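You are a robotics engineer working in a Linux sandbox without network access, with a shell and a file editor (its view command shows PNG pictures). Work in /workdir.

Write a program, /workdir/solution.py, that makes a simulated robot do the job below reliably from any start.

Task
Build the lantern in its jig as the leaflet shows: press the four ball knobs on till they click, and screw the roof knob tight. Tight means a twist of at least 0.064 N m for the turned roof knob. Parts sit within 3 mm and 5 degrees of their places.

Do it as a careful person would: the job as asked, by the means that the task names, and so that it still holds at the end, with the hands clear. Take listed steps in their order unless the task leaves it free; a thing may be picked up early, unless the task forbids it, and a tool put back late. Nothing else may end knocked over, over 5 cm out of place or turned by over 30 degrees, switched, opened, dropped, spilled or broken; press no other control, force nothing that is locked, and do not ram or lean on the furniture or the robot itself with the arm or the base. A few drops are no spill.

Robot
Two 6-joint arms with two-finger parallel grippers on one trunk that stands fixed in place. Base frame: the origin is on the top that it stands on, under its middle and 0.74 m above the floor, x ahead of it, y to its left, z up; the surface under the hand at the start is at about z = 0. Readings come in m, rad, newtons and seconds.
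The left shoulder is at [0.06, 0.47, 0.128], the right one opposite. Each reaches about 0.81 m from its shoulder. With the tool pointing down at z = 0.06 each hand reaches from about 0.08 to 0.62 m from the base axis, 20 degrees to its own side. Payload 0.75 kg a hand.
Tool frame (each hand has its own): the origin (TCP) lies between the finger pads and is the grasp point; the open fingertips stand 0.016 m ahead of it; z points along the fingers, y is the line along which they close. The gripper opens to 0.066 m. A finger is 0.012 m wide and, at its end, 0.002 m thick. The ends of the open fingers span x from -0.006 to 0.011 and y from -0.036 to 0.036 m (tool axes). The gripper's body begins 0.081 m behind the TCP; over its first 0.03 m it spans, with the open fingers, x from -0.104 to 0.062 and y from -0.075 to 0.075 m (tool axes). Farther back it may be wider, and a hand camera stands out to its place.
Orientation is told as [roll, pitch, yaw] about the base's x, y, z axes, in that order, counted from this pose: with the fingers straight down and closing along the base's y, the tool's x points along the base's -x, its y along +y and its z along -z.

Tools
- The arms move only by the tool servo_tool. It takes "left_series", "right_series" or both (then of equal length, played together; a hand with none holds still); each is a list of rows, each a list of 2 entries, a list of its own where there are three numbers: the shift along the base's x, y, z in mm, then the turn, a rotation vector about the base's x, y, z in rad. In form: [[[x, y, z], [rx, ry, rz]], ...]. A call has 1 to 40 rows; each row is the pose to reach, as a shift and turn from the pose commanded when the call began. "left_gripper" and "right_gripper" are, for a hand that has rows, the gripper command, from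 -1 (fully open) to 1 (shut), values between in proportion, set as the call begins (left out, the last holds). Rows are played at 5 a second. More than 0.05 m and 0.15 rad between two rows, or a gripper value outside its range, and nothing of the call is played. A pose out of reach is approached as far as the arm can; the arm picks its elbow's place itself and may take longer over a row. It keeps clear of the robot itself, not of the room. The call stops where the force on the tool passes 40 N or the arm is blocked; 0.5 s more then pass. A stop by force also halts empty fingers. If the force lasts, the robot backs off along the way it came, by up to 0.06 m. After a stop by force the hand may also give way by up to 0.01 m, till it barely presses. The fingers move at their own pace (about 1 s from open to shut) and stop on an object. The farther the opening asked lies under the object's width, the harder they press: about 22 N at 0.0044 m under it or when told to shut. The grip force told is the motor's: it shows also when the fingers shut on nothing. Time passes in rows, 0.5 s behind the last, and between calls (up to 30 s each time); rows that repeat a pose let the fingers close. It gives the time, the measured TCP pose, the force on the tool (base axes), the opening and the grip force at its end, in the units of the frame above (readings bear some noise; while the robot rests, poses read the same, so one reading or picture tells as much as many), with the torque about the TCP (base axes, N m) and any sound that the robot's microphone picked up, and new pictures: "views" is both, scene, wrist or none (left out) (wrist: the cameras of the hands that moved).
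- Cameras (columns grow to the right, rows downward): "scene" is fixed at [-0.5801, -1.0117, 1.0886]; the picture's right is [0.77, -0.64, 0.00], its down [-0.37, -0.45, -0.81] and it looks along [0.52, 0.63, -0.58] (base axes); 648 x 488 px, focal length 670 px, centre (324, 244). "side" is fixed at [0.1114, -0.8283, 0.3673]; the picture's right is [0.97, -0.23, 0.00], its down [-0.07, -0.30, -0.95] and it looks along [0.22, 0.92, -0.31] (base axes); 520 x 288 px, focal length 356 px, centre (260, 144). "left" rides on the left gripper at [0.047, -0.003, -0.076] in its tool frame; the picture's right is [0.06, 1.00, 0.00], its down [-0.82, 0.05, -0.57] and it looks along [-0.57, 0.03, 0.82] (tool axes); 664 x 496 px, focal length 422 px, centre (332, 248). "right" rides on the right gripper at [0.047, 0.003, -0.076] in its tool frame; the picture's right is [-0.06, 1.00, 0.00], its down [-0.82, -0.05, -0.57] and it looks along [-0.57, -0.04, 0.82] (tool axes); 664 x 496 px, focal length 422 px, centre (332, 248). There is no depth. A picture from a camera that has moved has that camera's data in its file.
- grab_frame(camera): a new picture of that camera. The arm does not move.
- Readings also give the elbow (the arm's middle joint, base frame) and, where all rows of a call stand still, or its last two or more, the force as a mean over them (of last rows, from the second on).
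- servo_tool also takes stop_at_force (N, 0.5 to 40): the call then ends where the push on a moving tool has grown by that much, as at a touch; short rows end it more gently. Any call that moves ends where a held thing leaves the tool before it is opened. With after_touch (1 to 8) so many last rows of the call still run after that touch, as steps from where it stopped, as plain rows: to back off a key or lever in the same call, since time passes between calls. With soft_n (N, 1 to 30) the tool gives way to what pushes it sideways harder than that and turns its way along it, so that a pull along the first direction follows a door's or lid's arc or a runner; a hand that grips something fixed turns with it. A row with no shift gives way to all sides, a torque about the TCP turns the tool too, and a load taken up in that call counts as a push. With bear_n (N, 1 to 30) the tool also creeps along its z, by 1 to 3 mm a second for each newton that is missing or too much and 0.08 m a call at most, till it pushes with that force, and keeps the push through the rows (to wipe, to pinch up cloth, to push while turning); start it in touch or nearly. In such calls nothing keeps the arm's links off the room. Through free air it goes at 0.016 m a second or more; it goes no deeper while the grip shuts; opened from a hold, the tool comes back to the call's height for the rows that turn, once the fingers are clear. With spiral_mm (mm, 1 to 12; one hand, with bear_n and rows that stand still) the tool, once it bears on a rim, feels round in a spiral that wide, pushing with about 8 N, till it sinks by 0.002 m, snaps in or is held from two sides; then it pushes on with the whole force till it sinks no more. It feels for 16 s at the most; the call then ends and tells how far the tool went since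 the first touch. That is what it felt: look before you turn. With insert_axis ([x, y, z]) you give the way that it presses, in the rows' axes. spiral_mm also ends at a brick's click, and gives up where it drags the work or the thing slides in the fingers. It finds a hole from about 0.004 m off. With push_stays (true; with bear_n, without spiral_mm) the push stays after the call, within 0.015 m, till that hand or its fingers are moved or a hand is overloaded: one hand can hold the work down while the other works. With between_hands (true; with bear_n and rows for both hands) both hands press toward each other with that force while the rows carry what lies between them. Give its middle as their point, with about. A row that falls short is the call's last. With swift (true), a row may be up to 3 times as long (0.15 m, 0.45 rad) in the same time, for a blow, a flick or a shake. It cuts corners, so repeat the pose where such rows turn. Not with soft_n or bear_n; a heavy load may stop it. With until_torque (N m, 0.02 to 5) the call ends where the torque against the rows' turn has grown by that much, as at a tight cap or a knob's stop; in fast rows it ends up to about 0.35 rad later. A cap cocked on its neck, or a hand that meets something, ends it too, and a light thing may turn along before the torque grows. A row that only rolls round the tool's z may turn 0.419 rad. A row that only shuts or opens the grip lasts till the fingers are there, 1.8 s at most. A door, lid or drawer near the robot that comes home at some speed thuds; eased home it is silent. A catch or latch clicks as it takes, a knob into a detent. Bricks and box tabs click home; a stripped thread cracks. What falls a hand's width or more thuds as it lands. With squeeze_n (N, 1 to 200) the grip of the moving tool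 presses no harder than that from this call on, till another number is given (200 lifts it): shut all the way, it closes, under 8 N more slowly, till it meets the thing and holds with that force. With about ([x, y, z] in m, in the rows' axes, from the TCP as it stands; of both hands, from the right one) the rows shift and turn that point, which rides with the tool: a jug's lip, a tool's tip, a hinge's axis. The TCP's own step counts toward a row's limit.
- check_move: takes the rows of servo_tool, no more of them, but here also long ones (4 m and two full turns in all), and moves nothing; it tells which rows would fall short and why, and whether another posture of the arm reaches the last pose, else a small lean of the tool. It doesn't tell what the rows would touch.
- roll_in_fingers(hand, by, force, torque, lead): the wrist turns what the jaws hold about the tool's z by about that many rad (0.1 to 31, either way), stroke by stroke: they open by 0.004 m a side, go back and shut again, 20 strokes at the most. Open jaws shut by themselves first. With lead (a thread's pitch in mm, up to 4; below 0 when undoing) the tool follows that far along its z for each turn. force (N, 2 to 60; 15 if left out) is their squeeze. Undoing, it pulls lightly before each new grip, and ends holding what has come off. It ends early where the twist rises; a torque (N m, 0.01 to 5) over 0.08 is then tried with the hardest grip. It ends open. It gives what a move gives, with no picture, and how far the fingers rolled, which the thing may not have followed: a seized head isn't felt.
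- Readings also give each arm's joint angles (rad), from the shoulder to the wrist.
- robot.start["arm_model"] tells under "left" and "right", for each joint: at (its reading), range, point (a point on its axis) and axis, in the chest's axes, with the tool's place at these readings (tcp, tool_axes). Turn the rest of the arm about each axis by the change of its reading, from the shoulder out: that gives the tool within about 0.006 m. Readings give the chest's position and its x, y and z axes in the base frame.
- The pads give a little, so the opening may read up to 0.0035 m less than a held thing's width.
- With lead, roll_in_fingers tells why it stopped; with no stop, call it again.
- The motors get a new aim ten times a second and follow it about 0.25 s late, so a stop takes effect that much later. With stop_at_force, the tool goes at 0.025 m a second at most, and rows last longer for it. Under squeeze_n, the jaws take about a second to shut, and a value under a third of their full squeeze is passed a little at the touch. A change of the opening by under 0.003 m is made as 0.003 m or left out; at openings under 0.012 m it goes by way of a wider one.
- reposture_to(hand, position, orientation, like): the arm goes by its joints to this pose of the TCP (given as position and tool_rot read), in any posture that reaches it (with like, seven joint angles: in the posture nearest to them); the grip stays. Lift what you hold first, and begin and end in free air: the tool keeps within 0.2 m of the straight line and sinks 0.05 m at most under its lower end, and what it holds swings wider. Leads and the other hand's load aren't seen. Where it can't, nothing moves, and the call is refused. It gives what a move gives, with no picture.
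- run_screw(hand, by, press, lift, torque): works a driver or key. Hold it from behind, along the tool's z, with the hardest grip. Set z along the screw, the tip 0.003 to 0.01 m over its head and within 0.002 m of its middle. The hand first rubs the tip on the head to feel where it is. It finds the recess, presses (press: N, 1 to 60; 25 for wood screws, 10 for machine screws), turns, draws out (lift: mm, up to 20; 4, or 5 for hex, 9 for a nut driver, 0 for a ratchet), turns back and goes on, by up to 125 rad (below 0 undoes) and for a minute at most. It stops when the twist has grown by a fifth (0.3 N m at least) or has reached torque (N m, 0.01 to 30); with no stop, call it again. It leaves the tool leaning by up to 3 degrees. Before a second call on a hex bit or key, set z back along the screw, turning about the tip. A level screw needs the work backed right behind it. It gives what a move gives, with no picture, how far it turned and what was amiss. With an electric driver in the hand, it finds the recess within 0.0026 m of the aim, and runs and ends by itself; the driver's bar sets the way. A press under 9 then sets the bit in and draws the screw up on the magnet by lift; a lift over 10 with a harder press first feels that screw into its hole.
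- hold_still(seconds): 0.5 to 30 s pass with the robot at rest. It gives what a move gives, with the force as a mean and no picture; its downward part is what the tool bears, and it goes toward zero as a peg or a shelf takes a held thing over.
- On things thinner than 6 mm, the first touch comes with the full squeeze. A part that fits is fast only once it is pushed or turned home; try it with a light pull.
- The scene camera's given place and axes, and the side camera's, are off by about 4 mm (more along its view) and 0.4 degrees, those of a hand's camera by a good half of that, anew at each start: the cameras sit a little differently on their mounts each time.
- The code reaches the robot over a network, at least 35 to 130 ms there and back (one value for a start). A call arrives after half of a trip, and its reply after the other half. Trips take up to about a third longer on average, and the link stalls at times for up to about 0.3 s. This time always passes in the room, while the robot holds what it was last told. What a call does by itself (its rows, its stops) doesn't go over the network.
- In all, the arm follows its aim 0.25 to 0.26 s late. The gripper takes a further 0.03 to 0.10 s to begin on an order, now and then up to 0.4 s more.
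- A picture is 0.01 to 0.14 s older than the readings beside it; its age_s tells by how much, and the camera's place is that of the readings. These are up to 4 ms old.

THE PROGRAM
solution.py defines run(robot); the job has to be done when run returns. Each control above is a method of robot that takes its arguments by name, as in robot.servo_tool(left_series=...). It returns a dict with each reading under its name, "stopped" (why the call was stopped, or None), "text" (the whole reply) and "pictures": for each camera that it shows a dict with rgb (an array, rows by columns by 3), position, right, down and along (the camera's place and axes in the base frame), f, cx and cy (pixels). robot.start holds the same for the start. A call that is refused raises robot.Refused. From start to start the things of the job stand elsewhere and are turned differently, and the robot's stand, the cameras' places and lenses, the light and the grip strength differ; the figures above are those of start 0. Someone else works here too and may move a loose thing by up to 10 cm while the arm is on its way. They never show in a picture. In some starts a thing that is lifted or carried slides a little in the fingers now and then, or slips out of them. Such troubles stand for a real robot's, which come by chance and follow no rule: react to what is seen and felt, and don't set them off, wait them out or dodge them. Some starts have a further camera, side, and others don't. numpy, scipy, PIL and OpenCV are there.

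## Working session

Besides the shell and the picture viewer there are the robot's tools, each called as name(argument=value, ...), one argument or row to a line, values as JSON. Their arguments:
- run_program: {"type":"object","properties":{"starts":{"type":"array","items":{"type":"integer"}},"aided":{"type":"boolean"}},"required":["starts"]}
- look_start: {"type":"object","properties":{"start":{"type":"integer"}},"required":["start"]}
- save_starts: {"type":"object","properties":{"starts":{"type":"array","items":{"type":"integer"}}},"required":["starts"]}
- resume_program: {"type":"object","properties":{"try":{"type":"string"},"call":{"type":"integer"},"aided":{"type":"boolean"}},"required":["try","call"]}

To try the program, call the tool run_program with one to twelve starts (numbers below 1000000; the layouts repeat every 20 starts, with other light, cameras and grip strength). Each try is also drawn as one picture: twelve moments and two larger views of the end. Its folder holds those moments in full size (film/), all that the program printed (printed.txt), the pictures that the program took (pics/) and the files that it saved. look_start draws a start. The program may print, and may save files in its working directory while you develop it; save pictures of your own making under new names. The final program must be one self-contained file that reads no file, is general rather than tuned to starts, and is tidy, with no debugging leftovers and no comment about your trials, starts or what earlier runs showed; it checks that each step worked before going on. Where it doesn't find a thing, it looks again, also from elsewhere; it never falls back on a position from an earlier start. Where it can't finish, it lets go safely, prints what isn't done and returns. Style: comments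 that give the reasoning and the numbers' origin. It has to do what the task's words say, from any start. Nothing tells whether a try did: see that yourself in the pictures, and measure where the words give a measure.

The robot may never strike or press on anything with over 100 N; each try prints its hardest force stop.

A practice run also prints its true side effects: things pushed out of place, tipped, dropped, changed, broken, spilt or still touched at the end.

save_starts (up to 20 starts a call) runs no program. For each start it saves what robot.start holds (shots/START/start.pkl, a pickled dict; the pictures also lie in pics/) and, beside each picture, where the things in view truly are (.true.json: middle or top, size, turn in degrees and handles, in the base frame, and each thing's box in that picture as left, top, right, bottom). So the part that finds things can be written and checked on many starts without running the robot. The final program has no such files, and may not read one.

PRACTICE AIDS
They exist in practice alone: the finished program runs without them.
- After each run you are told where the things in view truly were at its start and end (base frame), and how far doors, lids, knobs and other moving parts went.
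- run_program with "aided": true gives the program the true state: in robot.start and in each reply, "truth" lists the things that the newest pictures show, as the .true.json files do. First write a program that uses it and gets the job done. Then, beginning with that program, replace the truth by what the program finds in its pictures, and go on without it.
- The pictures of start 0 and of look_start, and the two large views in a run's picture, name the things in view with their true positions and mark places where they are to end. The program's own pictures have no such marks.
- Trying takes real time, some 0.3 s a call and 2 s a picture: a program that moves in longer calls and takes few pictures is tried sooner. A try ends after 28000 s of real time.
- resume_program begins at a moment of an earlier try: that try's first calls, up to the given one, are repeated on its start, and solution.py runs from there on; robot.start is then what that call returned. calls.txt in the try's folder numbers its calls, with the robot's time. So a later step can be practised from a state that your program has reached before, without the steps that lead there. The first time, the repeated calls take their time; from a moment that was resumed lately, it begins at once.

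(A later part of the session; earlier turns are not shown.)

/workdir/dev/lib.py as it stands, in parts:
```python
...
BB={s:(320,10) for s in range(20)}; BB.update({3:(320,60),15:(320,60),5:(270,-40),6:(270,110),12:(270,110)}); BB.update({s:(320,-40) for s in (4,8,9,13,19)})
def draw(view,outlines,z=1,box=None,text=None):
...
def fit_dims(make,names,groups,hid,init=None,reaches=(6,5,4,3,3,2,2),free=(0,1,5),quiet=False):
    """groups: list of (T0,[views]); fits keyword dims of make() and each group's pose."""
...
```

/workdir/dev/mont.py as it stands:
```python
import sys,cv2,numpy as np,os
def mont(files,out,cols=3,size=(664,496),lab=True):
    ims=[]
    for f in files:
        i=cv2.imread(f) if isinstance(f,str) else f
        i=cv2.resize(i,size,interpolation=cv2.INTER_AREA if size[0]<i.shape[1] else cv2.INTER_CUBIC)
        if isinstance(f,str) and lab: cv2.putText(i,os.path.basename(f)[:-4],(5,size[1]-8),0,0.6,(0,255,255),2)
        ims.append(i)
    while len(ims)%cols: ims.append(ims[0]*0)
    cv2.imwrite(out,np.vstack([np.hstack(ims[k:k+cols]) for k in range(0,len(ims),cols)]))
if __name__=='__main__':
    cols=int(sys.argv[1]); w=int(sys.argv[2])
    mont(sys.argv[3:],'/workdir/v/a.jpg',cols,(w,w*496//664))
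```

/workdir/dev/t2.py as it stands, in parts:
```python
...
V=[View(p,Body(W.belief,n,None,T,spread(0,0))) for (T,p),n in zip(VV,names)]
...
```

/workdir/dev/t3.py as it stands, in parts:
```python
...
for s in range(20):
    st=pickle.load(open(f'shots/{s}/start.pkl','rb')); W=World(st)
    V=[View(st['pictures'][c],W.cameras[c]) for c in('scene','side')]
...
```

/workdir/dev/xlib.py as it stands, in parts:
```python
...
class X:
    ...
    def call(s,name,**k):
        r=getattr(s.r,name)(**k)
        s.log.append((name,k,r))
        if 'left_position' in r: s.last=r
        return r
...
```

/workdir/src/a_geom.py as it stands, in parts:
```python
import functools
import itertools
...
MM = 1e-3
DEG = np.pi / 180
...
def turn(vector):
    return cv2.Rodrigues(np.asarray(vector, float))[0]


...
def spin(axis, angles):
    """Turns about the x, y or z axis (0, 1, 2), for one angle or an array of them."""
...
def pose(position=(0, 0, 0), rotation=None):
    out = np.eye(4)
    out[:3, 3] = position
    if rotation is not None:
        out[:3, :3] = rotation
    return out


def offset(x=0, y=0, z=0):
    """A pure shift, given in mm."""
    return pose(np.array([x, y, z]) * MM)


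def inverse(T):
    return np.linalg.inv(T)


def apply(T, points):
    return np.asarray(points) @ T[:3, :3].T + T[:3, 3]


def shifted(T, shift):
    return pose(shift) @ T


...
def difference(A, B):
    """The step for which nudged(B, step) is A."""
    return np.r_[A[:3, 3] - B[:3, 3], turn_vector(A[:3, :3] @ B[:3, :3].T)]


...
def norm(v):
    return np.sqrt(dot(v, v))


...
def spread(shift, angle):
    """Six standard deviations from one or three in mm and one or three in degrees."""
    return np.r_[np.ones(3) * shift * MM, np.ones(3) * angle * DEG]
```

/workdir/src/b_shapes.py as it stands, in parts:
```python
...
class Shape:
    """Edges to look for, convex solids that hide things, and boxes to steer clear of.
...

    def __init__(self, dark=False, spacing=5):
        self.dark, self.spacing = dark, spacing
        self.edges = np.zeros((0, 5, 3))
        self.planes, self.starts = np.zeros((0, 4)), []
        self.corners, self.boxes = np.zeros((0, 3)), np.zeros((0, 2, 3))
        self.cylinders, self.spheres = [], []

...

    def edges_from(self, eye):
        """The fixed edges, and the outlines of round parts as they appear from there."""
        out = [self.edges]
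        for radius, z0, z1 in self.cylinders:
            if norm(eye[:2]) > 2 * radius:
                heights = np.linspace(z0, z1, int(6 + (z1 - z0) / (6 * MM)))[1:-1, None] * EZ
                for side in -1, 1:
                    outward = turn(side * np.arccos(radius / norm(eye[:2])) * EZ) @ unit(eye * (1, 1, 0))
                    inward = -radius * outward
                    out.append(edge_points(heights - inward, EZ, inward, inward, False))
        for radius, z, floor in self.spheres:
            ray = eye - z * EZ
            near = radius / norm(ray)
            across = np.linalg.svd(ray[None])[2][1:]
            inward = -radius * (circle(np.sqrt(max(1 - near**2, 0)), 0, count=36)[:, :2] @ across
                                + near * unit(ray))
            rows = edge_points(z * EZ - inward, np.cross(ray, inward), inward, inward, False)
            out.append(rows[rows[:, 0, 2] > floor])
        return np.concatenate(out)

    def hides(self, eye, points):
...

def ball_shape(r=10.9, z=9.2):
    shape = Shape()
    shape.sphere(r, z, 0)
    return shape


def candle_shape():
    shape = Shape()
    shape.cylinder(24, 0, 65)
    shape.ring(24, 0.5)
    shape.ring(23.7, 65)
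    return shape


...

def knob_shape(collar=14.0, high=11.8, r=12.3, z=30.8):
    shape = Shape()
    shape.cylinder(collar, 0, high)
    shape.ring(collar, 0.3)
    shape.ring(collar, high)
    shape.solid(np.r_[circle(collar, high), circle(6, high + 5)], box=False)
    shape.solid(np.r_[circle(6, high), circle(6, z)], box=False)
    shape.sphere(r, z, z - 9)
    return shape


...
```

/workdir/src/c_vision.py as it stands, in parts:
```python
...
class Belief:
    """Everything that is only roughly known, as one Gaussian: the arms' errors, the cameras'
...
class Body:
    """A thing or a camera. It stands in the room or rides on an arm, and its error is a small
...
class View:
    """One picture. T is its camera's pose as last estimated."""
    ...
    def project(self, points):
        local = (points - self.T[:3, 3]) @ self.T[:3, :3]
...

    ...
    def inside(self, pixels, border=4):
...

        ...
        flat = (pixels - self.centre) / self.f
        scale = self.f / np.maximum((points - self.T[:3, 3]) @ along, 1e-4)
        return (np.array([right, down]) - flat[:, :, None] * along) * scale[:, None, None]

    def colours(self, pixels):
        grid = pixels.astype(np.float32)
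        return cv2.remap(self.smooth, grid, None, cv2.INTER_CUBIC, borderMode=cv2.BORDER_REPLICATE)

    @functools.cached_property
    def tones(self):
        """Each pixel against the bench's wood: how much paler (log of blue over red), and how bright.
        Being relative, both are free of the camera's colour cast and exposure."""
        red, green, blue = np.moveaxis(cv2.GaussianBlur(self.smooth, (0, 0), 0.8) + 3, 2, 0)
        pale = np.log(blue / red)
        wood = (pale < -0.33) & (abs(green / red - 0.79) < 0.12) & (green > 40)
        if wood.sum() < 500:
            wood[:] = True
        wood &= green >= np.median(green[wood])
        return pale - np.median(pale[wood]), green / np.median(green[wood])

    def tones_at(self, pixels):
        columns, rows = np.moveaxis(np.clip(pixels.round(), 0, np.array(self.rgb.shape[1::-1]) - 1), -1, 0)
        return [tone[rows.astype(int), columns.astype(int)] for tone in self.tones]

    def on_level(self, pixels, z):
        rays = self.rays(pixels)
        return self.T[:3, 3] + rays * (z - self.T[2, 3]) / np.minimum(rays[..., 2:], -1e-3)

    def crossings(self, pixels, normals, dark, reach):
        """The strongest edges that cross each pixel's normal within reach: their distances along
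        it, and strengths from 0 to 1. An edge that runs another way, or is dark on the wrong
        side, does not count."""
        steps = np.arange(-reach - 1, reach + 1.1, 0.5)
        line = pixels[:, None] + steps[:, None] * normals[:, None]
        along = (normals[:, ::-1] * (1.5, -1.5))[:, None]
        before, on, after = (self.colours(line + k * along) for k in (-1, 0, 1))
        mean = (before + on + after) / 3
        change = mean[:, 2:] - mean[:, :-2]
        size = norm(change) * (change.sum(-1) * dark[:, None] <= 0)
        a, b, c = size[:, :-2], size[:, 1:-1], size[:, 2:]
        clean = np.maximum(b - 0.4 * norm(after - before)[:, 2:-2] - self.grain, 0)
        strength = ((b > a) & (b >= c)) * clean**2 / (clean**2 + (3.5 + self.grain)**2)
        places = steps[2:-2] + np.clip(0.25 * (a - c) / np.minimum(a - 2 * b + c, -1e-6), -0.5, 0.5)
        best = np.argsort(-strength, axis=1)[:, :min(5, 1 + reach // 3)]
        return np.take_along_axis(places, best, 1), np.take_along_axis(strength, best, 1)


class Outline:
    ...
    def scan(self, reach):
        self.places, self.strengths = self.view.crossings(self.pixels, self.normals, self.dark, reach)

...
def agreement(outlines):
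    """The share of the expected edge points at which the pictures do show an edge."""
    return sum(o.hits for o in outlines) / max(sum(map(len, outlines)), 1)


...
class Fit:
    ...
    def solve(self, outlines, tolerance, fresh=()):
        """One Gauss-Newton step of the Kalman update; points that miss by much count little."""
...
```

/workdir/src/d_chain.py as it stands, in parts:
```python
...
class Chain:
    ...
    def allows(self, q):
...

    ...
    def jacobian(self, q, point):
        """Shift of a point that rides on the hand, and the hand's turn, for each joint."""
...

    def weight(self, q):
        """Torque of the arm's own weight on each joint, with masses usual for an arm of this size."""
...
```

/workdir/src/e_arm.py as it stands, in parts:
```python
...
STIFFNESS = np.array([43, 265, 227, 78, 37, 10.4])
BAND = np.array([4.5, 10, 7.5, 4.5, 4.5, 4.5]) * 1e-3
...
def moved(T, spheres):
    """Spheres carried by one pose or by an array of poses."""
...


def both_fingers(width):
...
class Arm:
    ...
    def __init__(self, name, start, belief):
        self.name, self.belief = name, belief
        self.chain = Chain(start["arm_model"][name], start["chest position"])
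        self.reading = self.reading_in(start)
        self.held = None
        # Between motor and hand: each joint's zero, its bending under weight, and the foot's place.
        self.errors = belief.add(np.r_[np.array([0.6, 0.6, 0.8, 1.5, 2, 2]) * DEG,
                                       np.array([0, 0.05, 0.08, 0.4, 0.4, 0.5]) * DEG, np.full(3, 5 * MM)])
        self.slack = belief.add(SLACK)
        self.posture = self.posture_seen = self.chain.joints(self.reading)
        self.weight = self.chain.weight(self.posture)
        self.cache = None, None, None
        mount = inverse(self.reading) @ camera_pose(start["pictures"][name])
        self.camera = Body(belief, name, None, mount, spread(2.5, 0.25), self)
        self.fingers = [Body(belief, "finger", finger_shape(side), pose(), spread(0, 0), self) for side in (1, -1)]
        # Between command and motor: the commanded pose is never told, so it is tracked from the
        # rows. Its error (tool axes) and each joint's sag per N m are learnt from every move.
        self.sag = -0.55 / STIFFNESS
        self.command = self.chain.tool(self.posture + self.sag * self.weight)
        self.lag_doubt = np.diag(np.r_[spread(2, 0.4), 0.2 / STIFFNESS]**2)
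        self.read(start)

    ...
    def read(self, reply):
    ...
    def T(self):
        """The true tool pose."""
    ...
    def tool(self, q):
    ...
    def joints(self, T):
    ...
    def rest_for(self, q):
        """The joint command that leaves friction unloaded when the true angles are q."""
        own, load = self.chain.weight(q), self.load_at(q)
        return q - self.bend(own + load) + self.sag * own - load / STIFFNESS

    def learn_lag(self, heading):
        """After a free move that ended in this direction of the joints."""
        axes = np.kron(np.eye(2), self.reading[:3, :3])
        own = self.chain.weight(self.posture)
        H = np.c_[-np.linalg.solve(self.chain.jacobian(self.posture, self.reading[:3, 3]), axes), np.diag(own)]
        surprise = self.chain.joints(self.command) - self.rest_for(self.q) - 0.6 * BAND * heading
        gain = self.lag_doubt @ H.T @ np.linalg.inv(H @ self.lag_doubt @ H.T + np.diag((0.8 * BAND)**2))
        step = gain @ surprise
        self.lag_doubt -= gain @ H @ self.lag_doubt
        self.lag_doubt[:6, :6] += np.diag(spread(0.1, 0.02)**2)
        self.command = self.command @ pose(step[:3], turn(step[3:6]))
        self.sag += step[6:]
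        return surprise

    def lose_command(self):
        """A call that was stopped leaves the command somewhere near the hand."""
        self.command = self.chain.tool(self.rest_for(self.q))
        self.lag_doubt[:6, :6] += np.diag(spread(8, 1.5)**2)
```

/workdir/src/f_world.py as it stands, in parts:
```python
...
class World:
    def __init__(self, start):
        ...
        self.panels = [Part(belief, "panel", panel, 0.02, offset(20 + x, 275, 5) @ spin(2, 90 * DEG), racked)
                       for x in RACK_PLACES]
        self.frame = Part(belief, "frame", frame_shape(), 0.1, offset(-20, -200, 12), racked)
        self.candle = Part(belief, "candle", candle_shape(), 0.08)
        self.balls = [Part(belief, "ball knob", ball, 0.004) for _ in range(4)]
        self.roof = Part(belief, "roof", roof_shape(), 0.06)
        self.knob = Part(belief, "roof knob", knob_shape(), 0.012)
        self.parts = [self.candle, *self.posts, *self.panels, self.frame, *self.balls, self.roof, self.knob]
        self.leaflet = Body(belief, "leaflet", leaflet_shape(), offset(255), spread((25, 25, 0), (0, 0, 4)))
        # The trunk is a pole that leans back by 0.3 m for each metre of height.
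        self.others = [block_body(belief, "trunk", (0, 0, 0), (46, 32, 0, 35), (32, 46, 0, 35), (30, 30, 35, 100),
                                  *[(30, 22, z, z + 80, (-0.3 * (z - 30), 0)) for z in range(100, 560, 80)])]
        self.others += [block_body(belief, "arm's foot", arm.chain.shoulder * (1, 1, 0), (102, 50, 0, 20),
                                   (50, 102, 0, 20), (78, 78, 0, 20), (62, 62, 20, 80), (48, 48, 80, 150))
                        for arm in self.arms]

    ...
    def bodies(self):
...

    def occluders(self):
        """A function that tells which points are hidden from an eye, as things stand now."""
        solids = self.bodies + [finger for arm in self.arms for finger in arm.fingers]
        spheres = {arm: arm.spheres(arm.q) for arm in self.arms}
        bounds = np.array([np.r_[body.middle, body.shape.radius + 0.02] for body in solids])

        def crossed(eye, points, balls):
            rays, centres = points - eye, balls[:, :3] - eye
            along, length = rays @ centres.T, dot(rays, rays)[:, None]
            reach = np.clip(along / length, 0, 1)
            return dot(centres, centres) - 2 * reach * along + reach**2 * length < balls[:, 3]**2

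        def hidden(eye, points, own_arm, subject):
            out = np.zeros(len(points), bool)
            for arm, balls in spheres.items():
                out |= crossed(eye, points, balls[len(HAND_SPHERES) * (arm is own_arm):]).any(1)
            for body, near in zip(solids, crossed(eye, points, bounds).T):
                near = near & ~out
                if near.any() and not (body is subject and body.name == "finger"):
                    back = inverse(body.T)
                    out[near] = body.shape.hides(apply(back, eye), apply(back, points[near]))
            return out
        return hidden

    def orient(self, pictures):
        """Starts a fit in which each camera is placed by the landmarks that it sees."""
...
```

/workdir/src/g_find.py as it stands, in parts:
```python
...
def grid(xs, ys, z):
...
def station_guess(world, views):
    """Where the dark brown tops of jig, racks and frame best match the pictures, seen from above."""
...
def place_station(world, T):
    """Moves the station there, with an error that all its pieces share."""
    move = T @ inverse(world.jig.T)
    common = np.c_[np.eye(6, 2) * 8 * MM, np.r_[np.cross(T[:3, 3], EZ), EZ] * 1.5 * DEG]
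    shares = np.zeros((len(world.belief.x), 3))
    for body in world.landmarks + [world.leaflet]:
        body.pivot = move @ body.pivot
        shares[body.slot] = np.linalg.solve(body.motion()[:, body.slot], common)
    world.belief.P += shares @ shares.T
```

```bash
cd /workdir; python3 - <<'E'
s=open('src/e_arm.py').read()
a=s.index('    def learn_lag'); b=s.index('    def lose_command')
s=s[:a]+'''    def learn_lag(self, short):
        """After a free move that fell short by these joint angles."""
        axes = np.kron(np.eye(2), self.reading[:3, :3])
        own = self.chain.weight(self.posture)
        H = np.c_[-np.linalg.solve(self.chain.jacobian(self.posture, self.reading[:3, 3]), axes), np.diag(own)]
        gain = self.lag_doubt @ H.T @ np.linalg.inv(H @ self.lag_doubt @ H.T + np.diag((0.7 * BAND)**2))
        step = gain @ (short + self.trim)
        self.trim = 0.5 * (short + self.trim - H @ step)
        self.lag_doubt -= gain @ H @ self.lag_doubt
        self.lag_doubt[:6, :6] += np.diag(spread(0.1, 0.02)**2)
        self.command = self.command @ pose(step[:3], turn(step[3:6]))
        self.sag += step[6:]

'''+s[b:]
s=s.replace("self.sag * own - load / STIFFNESS","self.sag * own - load / STIFFNESS + self.trim")
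s=s.replace("        self.sag = -0.55 / STIFFNESS\n","        self.sag, self.trim = -0.55 / STIFFNESS, np.zeros(6)\n")
open('src/e_arm.py','w').write(s)
s=open('src/b_shapes.py').read()
s=s.replace('''    def edges_from''','''    @functools.cached_property
    def filling(self):
        """Spheres (x, y, z, radius) that stand for the thing while it is carried."""
        out = []
        for centre, half in self.boxes:
            radius = max(1.15 * half.min(), 4 * MM)
            reach = np.maximum(half - radius / 1.15, 0)
            spots = [np.linspace(-r, r, 1 + int(np.ceil(r / (9 * MM) - 0.05))) for r in reach]
            out += [np.r_[centre + spot, radius] for spot in itertools.product(*spots)]
        return np.array(out)

    def edges_from''')
open('src/b_shapes.py','w').write(s)
s=open('src/g_find.py').read()
s=s.replace("np.eye(6, 2) * 8 * MM","np.eye(6, 2) * 14 * MM")
open('src/g_find.py','w').write(s)
s=open('src/f_world.py').read()
s=s.replace("spread((25, 25, 0), (0, 0, 4))","spread((25, 45, 0), (0, 0, 3))")
s=s.replace('''    def occluders(self):
        """A function that tells which points are hidden from an eye, as things stand now."""
        solids = self.bodies + [finger for arm in self.arms for finger in arm.fingers]
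        spheres = {arm: arm.spheres(arm.q) for arm in self.arms}''','''    def other(self, arm):
        return self.arms[arm is self.arms[0]]

    def occluders(self, without=None):
        """A function that tells which points are hidden from an eye, as things stand now."""
        spheres = {arm: arm.spheres(arm.q) for arm in self.arms if arm is not without}
        solids = self.bodies + [finger for arm in spheres for finger in arm.fingers]''').replace("def hidden(eye, points, own_arm, subject):","def hidden(eye, points, own_arm=None, subject=None):")
open('src/f_world.py','w').write(s)
E
cat > src/h_plan.py <<'E'


# ---------------------------------------------------------------- planning

FAR = 40 * MM           # gaps wider than this are all alike
MARGIN = 16 * MM        # kept in fast moves, in which the hand strays by up to about 10 mm


def rows_needed(arm, a, b):
    """Rows from posture a to b: a row may take 50 mm and 0.15 rad, and these keep a reserve."""
    tools = arm.tool(np.linspace(a, b, 9))
    steps = np.array([difference(*pair) for pair in zip(tools[1:], tools)])
    return 8 * max(norm(steps[:, :3]).max() / (40 * MM), norm(steps[:, 3:]).max() / 0.125, abs(b - a).max() / 1.6)


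class Space:
    """What one arm has to keep clear of, as things stand now."""

    def __init__(self, world, arm, ignore=(), alone=False):
        self.arm = arm
        self.things = [(body.middle, inverse(body.T), body.shape) for body in world.bodies
                       if body.arm is not arm and body not in ignore and not (alone and body.arm)]
        other = world.other(arm)
        self.other = np.r_[other.spheres(other.q), moved(other.T, both_fingers(other.width)[1::6])][:0 if alone else None]
        self.carried = both_fingers(arm.width)
        if arm.held:
            self.carried = np.r_[self.carried, moved(arm.held.local, arm.held.shape.filling)]

    def gap(self, spheres):
        """The narrowest gap of each set of spheres."""
        points, radii = spheres[..., :3].reshape(-1, 3), spheres[..., 3].ravel()
        distance = np.minimum(points[:, 2], radii + FAR)
        for middle, back, shape in self.things:
            near = np.flatnonzero(norm(points - middle) < shape.radius + distance)
            if len(near):
                beyond = abs(apply(back, points[near])[:, None] - shape.boxes[:, 0]) - shape.boxes[:, 1]
                signed = norm(np.maximum(beyond, 0)) + np.minimum(beyond.max(-1), 0)
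                distance[near] = np.minimum(distance[near], signed.min(1))
        if len(self.other):
            centres = self.other[:, :3]
            squares = dot(points, points)[:, None] - 2 * points @ centres.T + dot(centres, centres)
            distance = np.minimum(distance, (np.sqrt(abs(squares)) - self.other[:, 3]).min(1) - 15 * MM)
        return (distance - radii).reshape(spheres.shape[:-1]).min(-1)

    def clearance(self, q):
        return self.gap(np.concatenate([self.arm.spheres(q), moved(self.arm.tool(q), self.carried)], -2))

    def route(self, goal, random):
        """Postures that lead to the goal by straight lines in joint space, or None."""
        arm = self.arm
        ends = np.array([arm.q, goal])
        end_gaps = self.clearance(ends) - 1.5 * MM

        def free(a, b):
            # An end that is close to something may be left or neared at a slant.
            path = np.linspace(a, b, 3 + int(norm(b - a) / 0.035))
            need = np.minimum((end_gaps + 0.06 * norm(path[:, None] - ends)).min(1), MARGIN)
            return all((self.clearance(path[k::3]) > need[k::3]).all() for k in range(3))

        def raised(q, height):
            straight = arm.joints(shifted(arm.tool(q), height * EZ))
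            if arm.chain.allows(straight) and norm(straight - q) < 1:
                return straight
            return np.clip(q + height / 0.5 * np.array([0, -1, 0, 0, 0, 0]), arm.chain.low, arm.chain.high)

        def shortened(path):
            out, i = [], 0
            while i < len(path) - 1:
                i = next(j for j in range(len(path) - 1, i, -1) if j == i + 1 or free(path[i], path[j]))
                out.append(path[i])
            return out

        if free(*ends):
            return [goal]
        # Grow a tree of paths from each end, first straight up and then at random, till they meet.
        trees = [[ends[0]]], [[ends[1]]]
        for attempt in range(240):
            side = attempt % 2
            if attempt < 8:
                path, q = trees[side][0], raised(ends[side], (0.04, 0.09, 0.15, 0.22)[attempt // 2])
            else:
                q = raised(ends[0] + random.random() * (ends[1] - ends[0]), 0.15) + 0.35 * random.standard_normal(6)
                q = np.clip(q, arm.chain.low, arm.chain.high)
                path = min(trees[side], key=lambda p: norm(p[-1] - q))
                q = path[-1] + (q - path[-1]) * min(1, 0.6 / norm(q - path[-1]))
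            if free(path[-1], q):
                trees[side].append(path + [q])
                others = trees[1 - side]
                meet = others[-1] if attempt < 8 else min(others, key=lambda p: norm(p[-1] - q))
                if free(q, meet[-1]):
                    return shortened((path + [q] + meet[::-1])[::1 - 2 * side])
        return None


def vantages(world, arm, points, weights, distances, elevations, random, liking=None, floor=0.0, alone=False):
    """Postures from which the arm's camera sees most of the weighted points, best first."""
    count = 4000
    aims = points[random.choice(len(points), (count, 3), p=weights / weights.sum())].mean(1)
    elevation, azimuth = random.uniform(*elevations, count) * DEG, random.uniform(-np.pi, np.pi, count)
    cameras = spin(2, azimuth) @ spin(1, np.pi / 2 + elevation) @ spin(2, random.uniform(-np.pi, np.pi, count))
    cameras[:, :3, 3] = aims - cameras[:, :3, 2] * random.uniform(*distances, (count, 1))
    cameras = cameras @ spin(0, random.uniform(-0.3, 0.15, count))
    tools = cameras @ inverse(arm.camera.local)
    postures = arm.joints(tools)
    able = arm.chain.allows(postures) & (tools[:, 2, 3] > floor + 0.035)
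    cameras, postures = cameras[able], postures[able]

    # In the picture, and not behind the open fingers, which fill its lower corners.
    local = (points - cameras[:, None, :3, 3]) @ cameras[:, :3, :3]
    across, down = np.moveaxis(local[..., :2] / np.maximum(local[..., 2:], 1e-3), -1, 0)
    framed = (abs(across) < 0.72) & (abs(down) < 0.53) & ((down < -0.3) | (abs(across) < 0.28 + 0.36 * down))
    worth = framed * weights / weights.sum() * np.minimum(distances[0] / norm(local), 1)
    ease = 1 / (1 + 0.12 * abs(postures - arm.q).max(1))
    if liking:
        ease *= liking(cameras[:, :3, 3])
    space, hidden, rated = Space(world, arm, alone=alone), world.occluders(without=arm), []
    order = np.argsort(-ease * worth.sum(1))
    for batch in np.array_split(order, 1 + len(order) // 40):
        if not len(batch) or len(rated) > 5 and ease[batch[0]] * worth[batch[0]].sum() < 1.1 * max(rated)[0]:
            break
        for i in batch[space.clearance(postures[batch]) > MARGIN + 6 * MM]:
            shown = framed[i]
            if shown.any():
                rated.append((ease[i] * worth[i, shown] @ ~hidden(cameras[i, :3, 3], points[shown]), i))
    return [(merit, postures[i]) for merit, i in sorted(rated, reverse=True)[:6] if merit > 0]
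E
cat > src/i_rig.py <<'E'


# ---------------------------------------------------------------- moving and looking

class Trouble(Exception):
    """A step did not work; the text says what was seen or felt."""


class Rig:
    def __init__(self, robot):
        self.robot = robot
        self.world = World(robot.start)
        self.random = np.random.default_rng(1)

    def play(self, paths, **options):
        """Sends each arm's commanded poses as one call."""
        for arm, poses in paths.items():
            steps = [difference(T, arm.command) for T in poses]
            options[arm.name + "_series"] = [[(s[:3] / MM).tolist(), s[3:].tolist()] for s in steps]
        reply = self.robot.servo_tool(**options)
        for arm in self.world.arms:
            arm.read(reply)
        for arm, poses in paths.items():
            arm.command = poses[-1]
            if reply["stopped"]:
                arm.lose_command()
        return reply

    def follow(self, arm, postures, **options):
        """Through these true postures. Each joint is led by its friction while it moves, and that
        lead is taken off in the last row, so that the arm does not creep on."""
        headings = np.clip(np.diff(np.r_[[arm.q], postures], axis=0) / 1.5e-3, -1, 1)
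        headings[-1] = np.clip((postures[-1] - np.r_[[arm.q], postures][-4:][0]) / 1.5e-3, -1, 1)
        rests = np.array([arm.rest_for(q) for q in postures])
        led = rests + 0.75 * BAND * headings
        poses = arm.chain.tool(np.r_[led, led[-1:], led[-1:], rests[-1:]])
        for part in np.array_split(poses, 1 + (len(poses) - 1) // 40):
            reply = self.play({arm: part}, **options)
            if reply["stopped"]:
                raise Trouble(f"the {arm.name} arm stopped: {reply['stopped']}")
        return reply

    def travel(self, arm, goal):
        """Round all that is known, if need be after moving the other arm away."""
        route = Space(self.world, arm).route(goal, self.random)
        if route is None:
            raise Trouble(f"no free way for the {arm.name} arm")
        for q in route:
            count = int(np.ceil(rows_needed(arm, arm.q, q))) + 2
            speeds = np.minimum(np.minimum(np.arange(1, count + 1), np.arange(count, 0, -1)), 3)
            self.follow(arm, arm.q + np.outer(np.cumsum(speeds) / speeds.sum(), q - arm.q))
            arm.learn_lag(q - arm.q)

    def look(self, *arms):
        reply = self.play({arm: [arm.command] for arm in arms}, views="wrist")
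        return self.world.orient({arm.name: reply["pictures"][arm.name] for arm in arms})
E
cat > dev/harness.py <<'E'
"""Development harness: builds the program from src/, logs calls, saves overlays."""
import glob,sys,types,pickle,time,os,re
import numpy as np, cv2
def load():
    m=types.ModuleType('sol'); sys.modules['sol']=m
    for f in sorted(glob.glob('/workdir/src/[a-z]_*.py')): exec(compile(open(f).read(),f,'exec'),m.__dict__)
    return m
class Logged:
    def __init__(s,robot):
        s._r=robot; s.start=robot.start; s.Refused=robot.Refused; s.n=0; s.f=open('calls.pkl','wb'); s.clock=robot.start['clock']; s.log=open('log.txt','w',buffering=1)
        s.dump('start',{},robot.start)
    def dump(s,name,k,r):
        r=dict(r); r['pictures']={c:{**p,'rgb':cv2.imencode('.jpg',p['rgb'],[1,96,cv2.IMWRITE_JPEG_SAMPLING_FACTOR,cv2.IMWRITE_JPEG_SAMPLING_FACTOR_444])[1]} for c,p in r.get('pictures',{}).items()}
        pickle.dump((name,k,r),s.f); s.f.flush()
    def say(s,*a): print('%d/%.0f'%(s.n,s.clock),*a,file=s.log)
    def __getattr__(s,name):
        def f(**k):
            r=getattr(s._r,name)(**k); s.n+=1; s.clock=r.get('clock',s.clock); s.dump(name,k,r)
            if r.get('stopped'): s.say('STOPPED',r['stopped'])
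            extra=[l for l in r['text'].splitlines() if not re.match(r'(clock|left|right|chest)',l)]
            if extra: s.say('TEXT',extra)
            return r
        return f
def calls(d):
    f=open(f'/workdir/runs/{d}/calls.pkl','rb')
    while True:
        try: n,k,r=pickle.load(f)
        except Exception: return
        for p in r['pictures'].values(): p['rgb']=cv2.imdecode(p['rgb'],1)
        yield n,k,r
E
cat > solution.py <<'E'
import sys,time,pickle,os
sys.path[:0]=['/workdir/dev']
import harness, numpy as np
def run(robot):
    S=harness.load(); R=harness.Logged(robot); np.set_printoptions(suppress=True,precision=1,linewidth=200)
    R.say({k:v for k,v in os.environ.items() if 'THREAD' in k})
    rig=S.Rig(R); W=rig.world; pics=R.start['pictures']
    S.place_station(W,S.station_guess(W,[S.View(pics['scene'],W.cameras['scene'])]))
    fit=W.orient({c:pics[c] for c in('scene','left','right')})
    fit.add([(v,W.leaflet) for v in fit.views[:1]],.5)
    cells=S.grid(np.arange(.04,.64,.025),np.arange(-.55,.56,.025),.012).reshape(-1,3)
    cells=cells[S.Space(W,W.arms[0],alone=True).gap(np.c_[cells,0*cells[:,0]][:,None])>.011]
    seen=np.zeros(len(cells))
    for k in range(10):
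        arm=W.arms[k%2]; t=time.process_time()
        mine=(cells[:,1]-W.jig.T[1,3])*np.sign(arm.chain.shoulder[1])>-.03
        o=S.vantages(W,arm,cells[mine],.3**seen[mine],(.34,.46),(55,90),rig.random,floor=.17)
        t1=time.process_time()
        rig.travel(arm,o[0][1]); short=o[0][1]-arm.q; t2=time.process_time()
        fit=rig.look(arm); v=fit.views[0]; f=fit.add([(v,b) for b in arm.fingers],.5)
        vis=v.inside(v.project(cells),15)&~fit.hidden(v.T[:3,3],cells,arm); seen+=vis*np.minimum(1,(.42/S.norm(cells-v.T[:3,3]))**3)
        R.say(arm.name,'%.2f'%o[0][0],arm.q/S.DEG,'short',short*1e3,'sag',arm.sag*S.STIFFNESS,sum(map(len,v.marks)),'%.2f %.2f'%(S.agreement(v.marks),S.agreement(f)),'cov %.2f'%(seen>.5).mean(),'%.1f %.1f %.1f'%(t1-t,t2-t1,time.process_time()-t2))
E
```

```text
(no output)
```

run_program(
  starts=[0],
  aided=true,
)

```text
start 0: the program ran to its end; ended at 55 s after 20 calls; force stops 0; side effects: none; picture: runs/008_start0/film.png
truly, at the start (base frame, m): corner post middle [0.247, 0.165, 0.083], turned -90.0 degrees; cross panel middle [0.247, 0.285, 0.064], turned -90.0 degrees; corner post middle [0.309, 0.165, 0.083], turned -90.0 degrees; cross panel middle [0.309, 0.285, 0.064], turned -90.0 degrees; corner post middle [0.371, 0.165, 0.083], turned -90.0 degrees; cross panel middle [0.371, 0.285, 0.064], turned -90.0 degrees; corner post middle [0.433, 0.165, 0.083], turned -90.0 degrees; cross panel middle [0.433, 0.285, 0.064], turned -90.0 degrees; pillar candle middle [0.486, 0.073, 0.033], turned -160.0 degrees; square top frame middle [0.3, -0.19, 0.017], turned -90.0 degrees; tin roof middle [0.496, -0.2, 0.035], turned 89.0 degrees; ball knob middle [0.409, -0.301, 0.01], turned -145.0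 degrees; ball knob middle [0.365, -0.325, 0.01], turned 97.0 degrees; ball knob middle [0.503, -0.108, 0.01], turned -66.0 degrees; ball knob middle [0.276, -0.361, 0.01], turned -119.0 degrees; turned roof knob middle [0.496, 0.222, 0.022], turned 144.0 degrees
truly, at the end (base frame, m): corner post middle [0.247, 0.165, 0.083], turned -90.0 degrees; cross panel middle [0.247, 0.285, 0.064], turned -90.0 degrees; corner post middle [0.309, 0.165, 0.083], turned -90.0 degrees; cross panel middle [0.309, 0.285, 0.064], turned -90.0 degrees; corner post middle [0.371, 0.165, 0.083], turned -90.0 degrees; cross panel middle [0.371, 0.285, 0.064], turned -90.0 degrees; corner post middle [0.433, 0.165, 0.083], turned -90.0 degrees; cross panel middle [0.433, 0.285, 0.064], turned -90.0 degrees; pillar candle middle [0.486, 0.073, 0.033], turned -160.0 degrees; square top frame middle [0.3, -0.19, 0.017], turned -90.0 degrees; tin roof middle [0.496, -0.2, 0.035], turned 89.0 degrees; ball knob middle [0.409, -0.301, 0.01], turned -145.0 degrees; ball knob middle [0.365, -0.325, 0.01], turned 97.0 degrees; ball knob middle [0.503, -0.108, 0.01], turned -66.0 degrees; ball knob middle [0.276, -0.361, 0.01], turned -119.0 degrees; turned roof knob middle [0.496, 0.222, 0.022], turned 144.0 degrees
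```

```bash
cd /workdir; cat $(ls -d runs/* | tail -1)/log.txt | cut -c1-260
```

```text
0/0 {'OPENBLAS_NUM_THREADS': '1', 'OMP_NUM_THREADS': '1'}
2/7 left 0.33 [ 37.4 -82.7  85.1 -11.5 115.7  42.9] short [-1.8  1.8 -4.  -6.5  2.5 -5.8] sag [-0.6 -0.5 -0.6 -0.6 -0.6 -0.5] 391 0.85 0.83 cov 0.20 0.2 0.0 0.2
4/13 right 0.38 [ 113.2 -113.1   94.    -8.    98.7  132.5] short [12.5  6.6 -9.  -9.4  9.8  8.8] sag [-0.6 -0.5 -0.6 -0.6 -0.5 -0.6] 277 0.90 0.87 cov 0.40 0.1 0.0 0.2
6/21 left 0.33 [-48.7 -67.1  45.3  14.7  92.8 145.7] short [ 3.9  2.9 -0.3  1.9  6.3  2.1] sag [-0.6 -0.5 -0.5 -0.6 -0.5 -0.5] 1200 0.87 0.87 cov 0.58 0.1 0.0 0.2
8/27 right 0.37 [ 56.8 -68.7  49.5  -8.2  91.3 140.5] short [ 1.6  4.7  3.4  0.4 -7.3  2.8] sag [-0.6 -0.4 -0.6 -0.6 -0.6 -0.5] 308 0.89 0.98 cov 0.83 0.2 0.0 0.1
10/31 left 0.33 [  -3.7 -113.4   92.8   -6.5   84.1  156.3] short [ 0.9  0.1 -1.3 -0.9  6.1  3.6] sag [-0.6 -0.5 -0.5 -0.5 -0.4 -0.5] 892 0.85 0.87 cov 0.89 0.2 0.0 0.2
12/36 right 0.36 [107.9 -91.1  72.5 -10.5  97.2 153.4] short [ -2.7 -17.1  10.5   1.1   0.1  -4. ] sag [-0.6 -0.5 -0.6 -0.6 -0.6 -0.5] 432 0.87 0.87 cov 0.92 0.2 0.0 0.1
14/40 left 0.31 [-32.1 -89.7  71.2  15.4  81.2 161.3] short [-3.5 -4.6 -0.2  0.6  5.5 -3.7] sag [-0.6 -0.5 -0.4 -0.5 -0.4 -0.5] 588 0.91 0.93 cov 0.96 0.1 0.0 0.1
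16/44 right 0.35 [ 58.5 -72.3  66.1 -29.3  82.3 157.7] short [ 3.6  9.1 -3.9  1.   1.2  2.1] sag [-0.6 -0.5 -0.6 -0.5 -0.6 -0.5] 66 0.85 0.99 cov 0.96 0.1 0.0 0.1
18/50 left 0.36 [-119.   -74.    86.6   57.1  112.8   77.2] short [  3.5   4.8 -10.1   4.4   0.    4.6] sag [-0.6 -0.5 -0.4 -0.6 -0.4 -0.5] 1116 0.86 0.86 cov 0.98 0.2 0.0 0.2
20/55 right 0.35 [ 98.7 -54.9  29.2 -21.9 107.8 160.8] short [ -9.1  -8.6  18.2   1.4 -14.7  -2.7] sag [-0.6 -0.5 -0.7 -0.6 -0.5 -0.6] 652 0.90 0.99 cov 0.98 0.1 0.0 0.1
```

```bash
cd /workdir; cat >> src/g_find.py <<'E'


# The loose parts are all paler than the bench. For each: the height of the pale patch's middle (m),
# its area (square m), and the turns worth trying.
PATCHES = {"ball knob": (0.012, 3.2e-4, [0]), "roof knob": (0.027, 5.5e-4, [0]),
           "candle": (0.062, 18e-4, [0]), "roof": (0.030, 50e-4, [0, 30, 60])}


def likeness(outline):
    """From 0 to 1: the edges are where the model has them, and it is pale, not dark or red, within."""
    middle = outline.pixels.mean(0)
    pale, bright = outline.view.tones_at(middle + np.multiply.outer((0.2, 0.5, 0.8), outline.pixels - middle))
    foreign = np.mean((bright < 0.2) | (pale < -0.3))
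    return agreement([outline]) * min(1, np.mean(pale > 0.1) / 0.5) * max(0, 1 - 4 * foreign)


def try_part(view, hidden, part, T, sigma):
    """Fits a copy of the part near T, leaving the belief alone. Gives its pose, its likeness, and
    how much of it the picture shows."""
    scratch = Belief()
    fixed = copy.copy(view)
    fixed.camera = Body(scratch, "camera", None, view.T, spread(0, 0))
    body = Body(scratch, part.name, part.shape, T, sigma)

    def by_itself(eye, points, *_):
        return part.shape.hides(apply(inverse(body.T), eye), apply(inverse(body.T), points))

    def by_anything(eye, points, *_):
        return by_itself(eye, points) | hidden(eye, points, view.camera.arm, part, through=[part])

    outlines = Fit(scratch, by_anything).add([(fixed, body)], 0.3)
    if not outlines:
        return T, 0.0, 0.0
    points = apply(body.T, part.shape.edges_from(apply(inverse(body.T), view.T[:3, 3]))[:, 0])
    return body.T, likeness(outlines[0]), len(outlines[0]) / np.sum(~by_itself(view.T[:3, 3], points))


def pale_patches(view, known):
    """Middle and area (pixels) of each pale patch that is not on one of the known bodies."""
    pale, bright = view.tones
    mask = ((pale > 0.2) & (bright > 0.33)).astype(np.uint8)
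    for body in known:
        corners = apply(body.T, body.shape.corners)
        corners = corners[(corners - view.T[:3, 3]) @ view.T[:3, 2] > 0.01]
        if len(corners) > 2:
            cv2.fillConvexPoly(mask, cv2.convexHull(view.project(corners).round().astype(np.int32)), 0)
    mask = cv2.morphologyEx(mask, cv2.MORPH_OPEN, np.ones((4, 4)))
    mask = cv2.morphologyEx(mask, cv2.MORPH_CLOSE, np.ones((3, 3)))
    _, _, stats, middles = cv2.connectedComponentsWithStats(mask)
    return zip(middles[1:] - 1, stats[1:, cv2.CC_STAT_AREA])


def sightings(world, view, hidden, kinds):
    """Pose, likeness and shown share of whatever looks like one of these parts standing on the bench."""
    known = [body for body in world.bodies if body in world.parts or body is world.leaflet]
    for middle, area in pale_patches(view, [body for body in known if not body.shape.dark]):
        for part in kinds:
            height, usual, yaws = PATCHES[part.name]
            spot = view.on_level(middle, height)
            depth = (spot - view.T[:3, 3]) @ view.T[:3, 2]
            size = area * (depth / view.f)**2 * depth / norm(spot - view.T[:3, 3])
            if depth < 0.8 and 0.3 < size / usual < 2.4:
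                sigma = spread(np.array([1, 1, 0]) * 0.2 * np.sqrt(usual) / MM, (0, 0, 4 * (len(yaws) - 1)))
                tries = [try_part(view, hidden, part, pose(spot * (1, 1, 0)) @ spin(2, yaw * DEG), sigma)
                         for yaw in yaws]
                yield part, *max(tries, key=lambda found: found[1] * found[2]**0.5)
E
sed -i 's/^import functools/import copy\nimport functools/' src/a_geom.py
python3 - <<'E'
s=open('src/f_world.py').read()
s=s.replace("own_arm=None, subject=None):","own_arm=None, subject=None, through=()):").replace('if near.any() and not (body is subject','if near.any() and body not in through and not (body is subject')
open('src/f_world.py','w').write(s)
E
cat >> dev/lib.py <<'E'
import json,harness
NAMES={'ball knob':'ball knob','tin roof':'roof','pillar candle':'candle','turned roof knob':'roof knob'}
def truth_of(s):
    T={}
    for c in('scene','side','left','right'):
        for t in json.load(open(f'/workdir/shots/{s%20}/pics/000_{c}.true.json'))['things']:
            if t['name'] in NAMES: T[(NAMES[t['name']],t['centre'][0],t['centre'][1])]=1
    return [(n,np.array([x,y])) for n,x,y in T]
E
cat > dev/t4.py <<'E'
from lib import *
rows=[];ims=[]
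def do(W,fit,s):
    for v in fit.views:
        for p,T,l,sh in sightings(W,v,fit.hidden,[W.candle,W.balls[0],W.roof,W.knob]):
            at=T[:2,3]-W.jig.T[:2,3]+np.array(BB[s])*MM
            d,n=min((norm(at-c),n) for n,c in truth_of(s)); good=d<.006 and n==p.name
            rows.append((p.name,good,l,sh))
            if (good and l<.55) or (not good and l>.4):
                u=v.project(apply(T,p.shape.centre)); r=int(p.shape.radius*1.3*v.f/norm(T[:3,3]-v.T[:3,3]))+4
                im=draw(v,[],160/(2*r),(int(u[0]-r),int(u[1]-r),2*r,2*r),'%s %.2f %.1f'%(p.name[:2]+p.name[5:6],l,sh)); cv2.putText(im,'%d %s %.0f'%(s,'ok' if good else 'NO',d/MM),(5,150),0,.5,(0,255,255),2); ims.append(im)
t=time.time()
for s in range(20):
    st=pickle.load(open(f'shots/{s}/start.pkl','rb')); W=World(st); place_station(W,offset(*BB[s]))
    fit=W.orient({c:st['pictures'][c] for c in('scene','left','right')}); l=fit.add([(v,W.leaflet) for v in fit.views[:1]],.6); l2=fit.add([(v,W.leaflet) for v in fit.views[1:]],.6)
    if min(agreement(l),agreement(l2))<.8: print(s,'leaflet',agreement(l),agreement(l2),W.leaflet.T[:2,3]/MM-BB[s])
    fit.views=fit.views[1:]; do(W,fit,s)
    if s==0:
        for n,k,r in list(harness.calls('008_start0'))[1:]:
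            for a in W.arms: a.read(r)
            if r['pictures']: do(W,W.orient(r['pictures']),0)
print(time.time()-t)
for n in PATCHES:
    for g in(True,False): print(n,g,np.sort([l for m,gg,l,sh in rows if m==n and gg==g and (g or l>.25)])[::1 if g else -1][:25],sum(m==n and gg==g for m,gg,l,sh in rows))
mont(ims[:50],'v/a.jpg',10,(160,160))
E
export OMP_NUM_THREADS=1 OPENBLAS_NUM_THREADS=1; python3 dev/t4.py
```

```text
1 leaflet 0.42357836622494527 0.2955490289819259 [249.3   -0.48]
7 leaflet 0.5975860496256494 0.9645086316430497 [255.9   12.41]
10 leaflet 0.7653311661467262 0.9009405192780727 [251.88  41.39]
11 leaflet 0.6548918622134254 0.782861156658756 [261.71 -11.54]
15 leaflet 0.6825593710095188 0.755633017258531 [ 241.73 -108.34]
19 leaflet 0.656768629968641 0.9000936327041329 [265.28   4.27]
37.336817264556885
ball knob True [0.   0.41 0.47 0.5  0.52 0.52 0.54 0.54 0.54 0.55 0.56 0.57 0.57 0.58 0.59 0.6  0.6  0.6  0.61 0.61 0.61 0.61 0.62 0.63 0.63] 46
ball knob False [0.97 0.97 0.95 0.94 0.78 0.77 0.74 0.65 0.65 0.63 0.62 0.62 0.61 0.6  0.6  0.59 0.59 0.59 0.58 0.57 0.57 0.56 0.56 0.55 0.53] 124
roof knob True [0.61 0.7  0.7  0.72 0.72 0.72 0.74 0.76 0.76 0.78 0.79 0.82 0.87 0.89] 14
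roof knob False [0.56 0.48 0.46 0.45 0.42 0.42 0.42 0.41 0.41 0.41 0.41 0.4  0.4  0.4  0.37 0.37 0.37 0.37 0.36 0.36 0.36 0.35 0.34 0.34 0.34] 148
candle True [0.39 0.41 0.72 0.72 0.76 0.8  0.81 0.83 0.84 0.85 0.86 0.88 0.89 0.91 0.92] 15
candle False [0.52 0.32 0.32 0.31 0.29 0.29 0.28 0.26 0.26 0.26] 110
roof True [0.31 0.58 0.68 0.78 0.79 0.8  0.8  0.86 0.89 0.91 0.92 0.93 0.93] 13
roof False [0.48 0.48 0.46 0.46 0.44 0.4  0.36 0.36 0.34 0.31 0.3  0.29 0.26 0.26 0.26] 79
```

View /workdir/v/a.jpg

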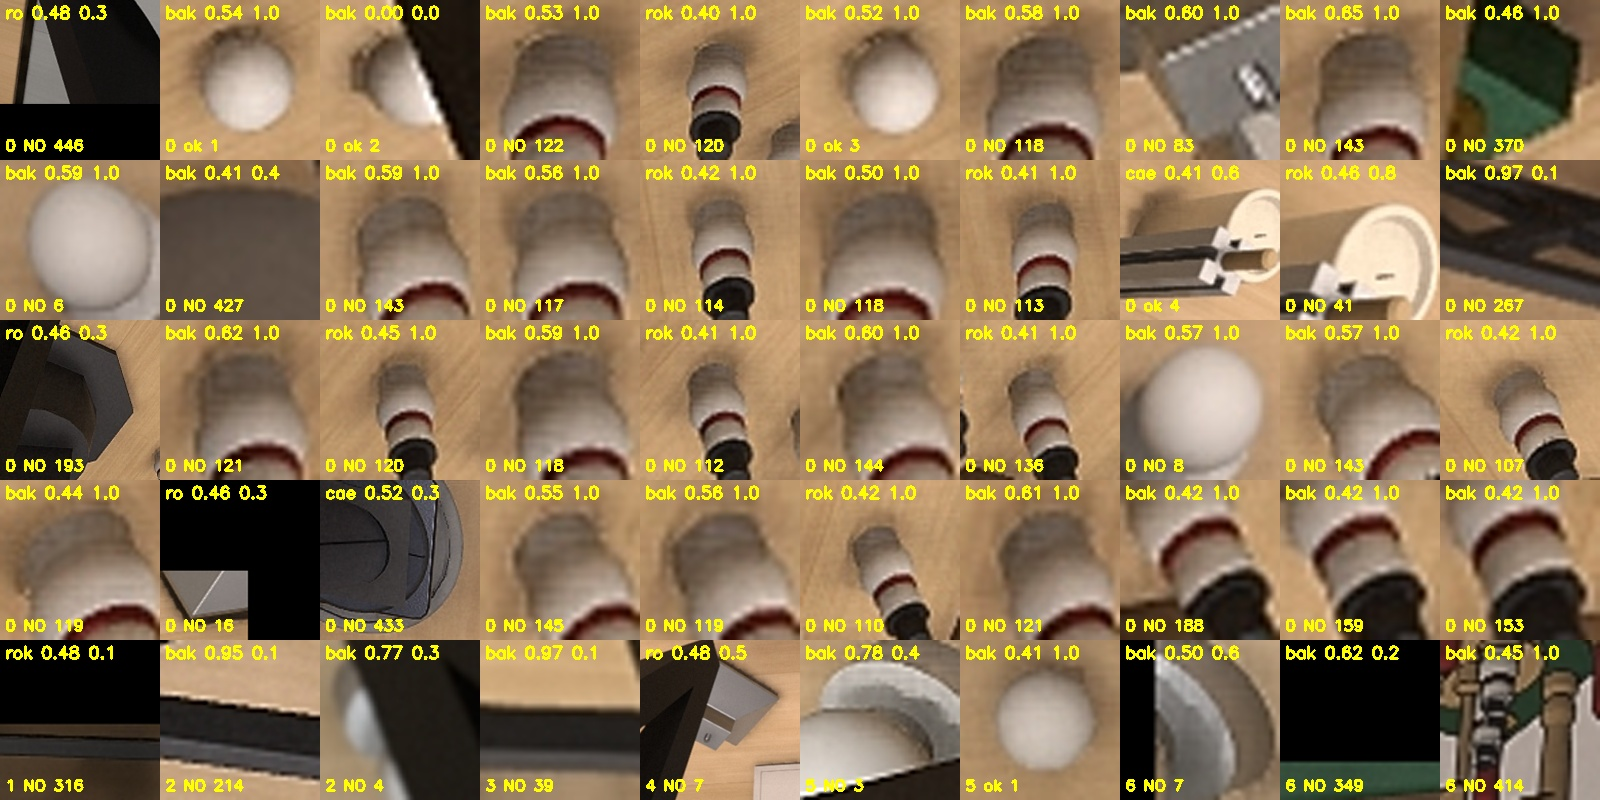

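```bash
cd /workdir; python3 - <<'E'
s=open('src/c_vision.py').read()
s=s.replace("def crossings(self, pixels, normals, dark, reach):","def crossings(self, pixels, normals, dark, reach, hue):")
s=s.replace("""        before, on, after = (self.colours(line + k * along) for k in (-1, 0, 1))
""","""        mix = np.eye(3, dtype=np.float32) * hue + (1 / hue - hue) / 3
        before, on, after = (self.colours(line + k * along) @ mix for k in (-1, 0, 1))
""")
s=s.replace("self.dark, reach)","self.dark, reach, self.body.shape.hue)")
open('src/c_vision.py','w').write(s)
s=open('src/b_shapes.py').read()
s=s.replace("""dark=False, spacing=5):
        self.dark, self.spacing = dark, spacing""","""dark=False, spacing=5, hue=1.0):
        self.dark, self.spacing, self.hue = dark, spacing, hue""")
s=s.replace("def ball_shape(r=10.9, z=9.2):\n    shape = Shape()","def ball_shape(r=10.9, z=9.2, hue=2.0):\n    shape = Shape(hue=hue)")
s=s.replace("z=30.8):\n    shape = Shape()","z=30.8, hue=2.0):\n    shape = Shape(hue=hue)")
s=s.replace("def candle_shape():\n    shape = Shape()","def candle_shape():\n    shape = Shape(hue=1.5)")
open('src/b_shapes.py','w').write(s)
s=open('dev/t2.py').read()
s=s[:s.index('ims=[]')]+'''
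for hue in(1.,1.5,2.,2.5,3.):
    fit_dims(knob_shape,['collar','high','r','z'],[(offset(496,222),[V[i] for i in(1,6,7,11,12,17,18)])],hid,init=dict(hue=hue))
    fit_dims(ball_shape,['r','z'],[(offset(*p),[V[i] for i in(0,9,10,12,13,14)]) for p in((409,-301),(365,-325),(503,-108))],hid,init=dict(hue=hue),quiet=1)
'''
open('dev/t2.py','w').write(s)
E
export OMP_NUM_THREADS=1 OPENBLAS_NUM_THREADS=1; python3 dev/t2.py
```

```text
knob_shape {'collar': '14.04(0.05)', 'high': '11.79(0.08)', 'r': '12.36(0.04)', 'z': '30.80(0.08)'} agree 0.78 [array([496.14, 222.14,   0.  ])]
ball_shape {'r': '10.82(0.02)', 'z': '9.47(0.07)'} agree 0.68 
knob_shape {'collar': '14.02(0.05)', 'high': '11.77(0.08)', 'r': '12.36(0.04)', 'z': '30.84(0.08)'} agree 0.82 [array([496.16, 222.12,   0.  ])]
ball_shape {'r': '10.86(0.02)', 'z': '9.38(0.07)'} agree 0.72 
knob_shape {'collar': '14.00(0.05)', 'high': '11.73(0.08)', 'r': '12.38(0.04)', 'z': '30.88(0.07)'} agree 0.85 [array([496.17, 222.1 ,   0.  ])]
ball_shape {'r': '10.88(0.02)', 'z': '9.40(0.06)'} agree 0.76 
knob_shape {'collar': '13.95(0.05)', 'high': '11.72(0.08)', 'r': '12.39(0.04)', 'z': '30.92(0.07)'} agree 0.86 [array([496.18, 222.07,   0.  ])]
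ball_shape {'r': '10.89(0.02)', 'z': '9.39(0.06)'} agree 0.78 
knob_shape {'collar': '13.92(0.05)', 'high': '11.71(0.08)', 'r': '12.39(0.04)', 'z': '30.95(0.07)'} agree 0.86 [array([496.18, 222.04,   0.  ])]
ball_shape {'r': '10.90(0.02)', 'z': '9.40(0.06)'} agree 0.79 
```

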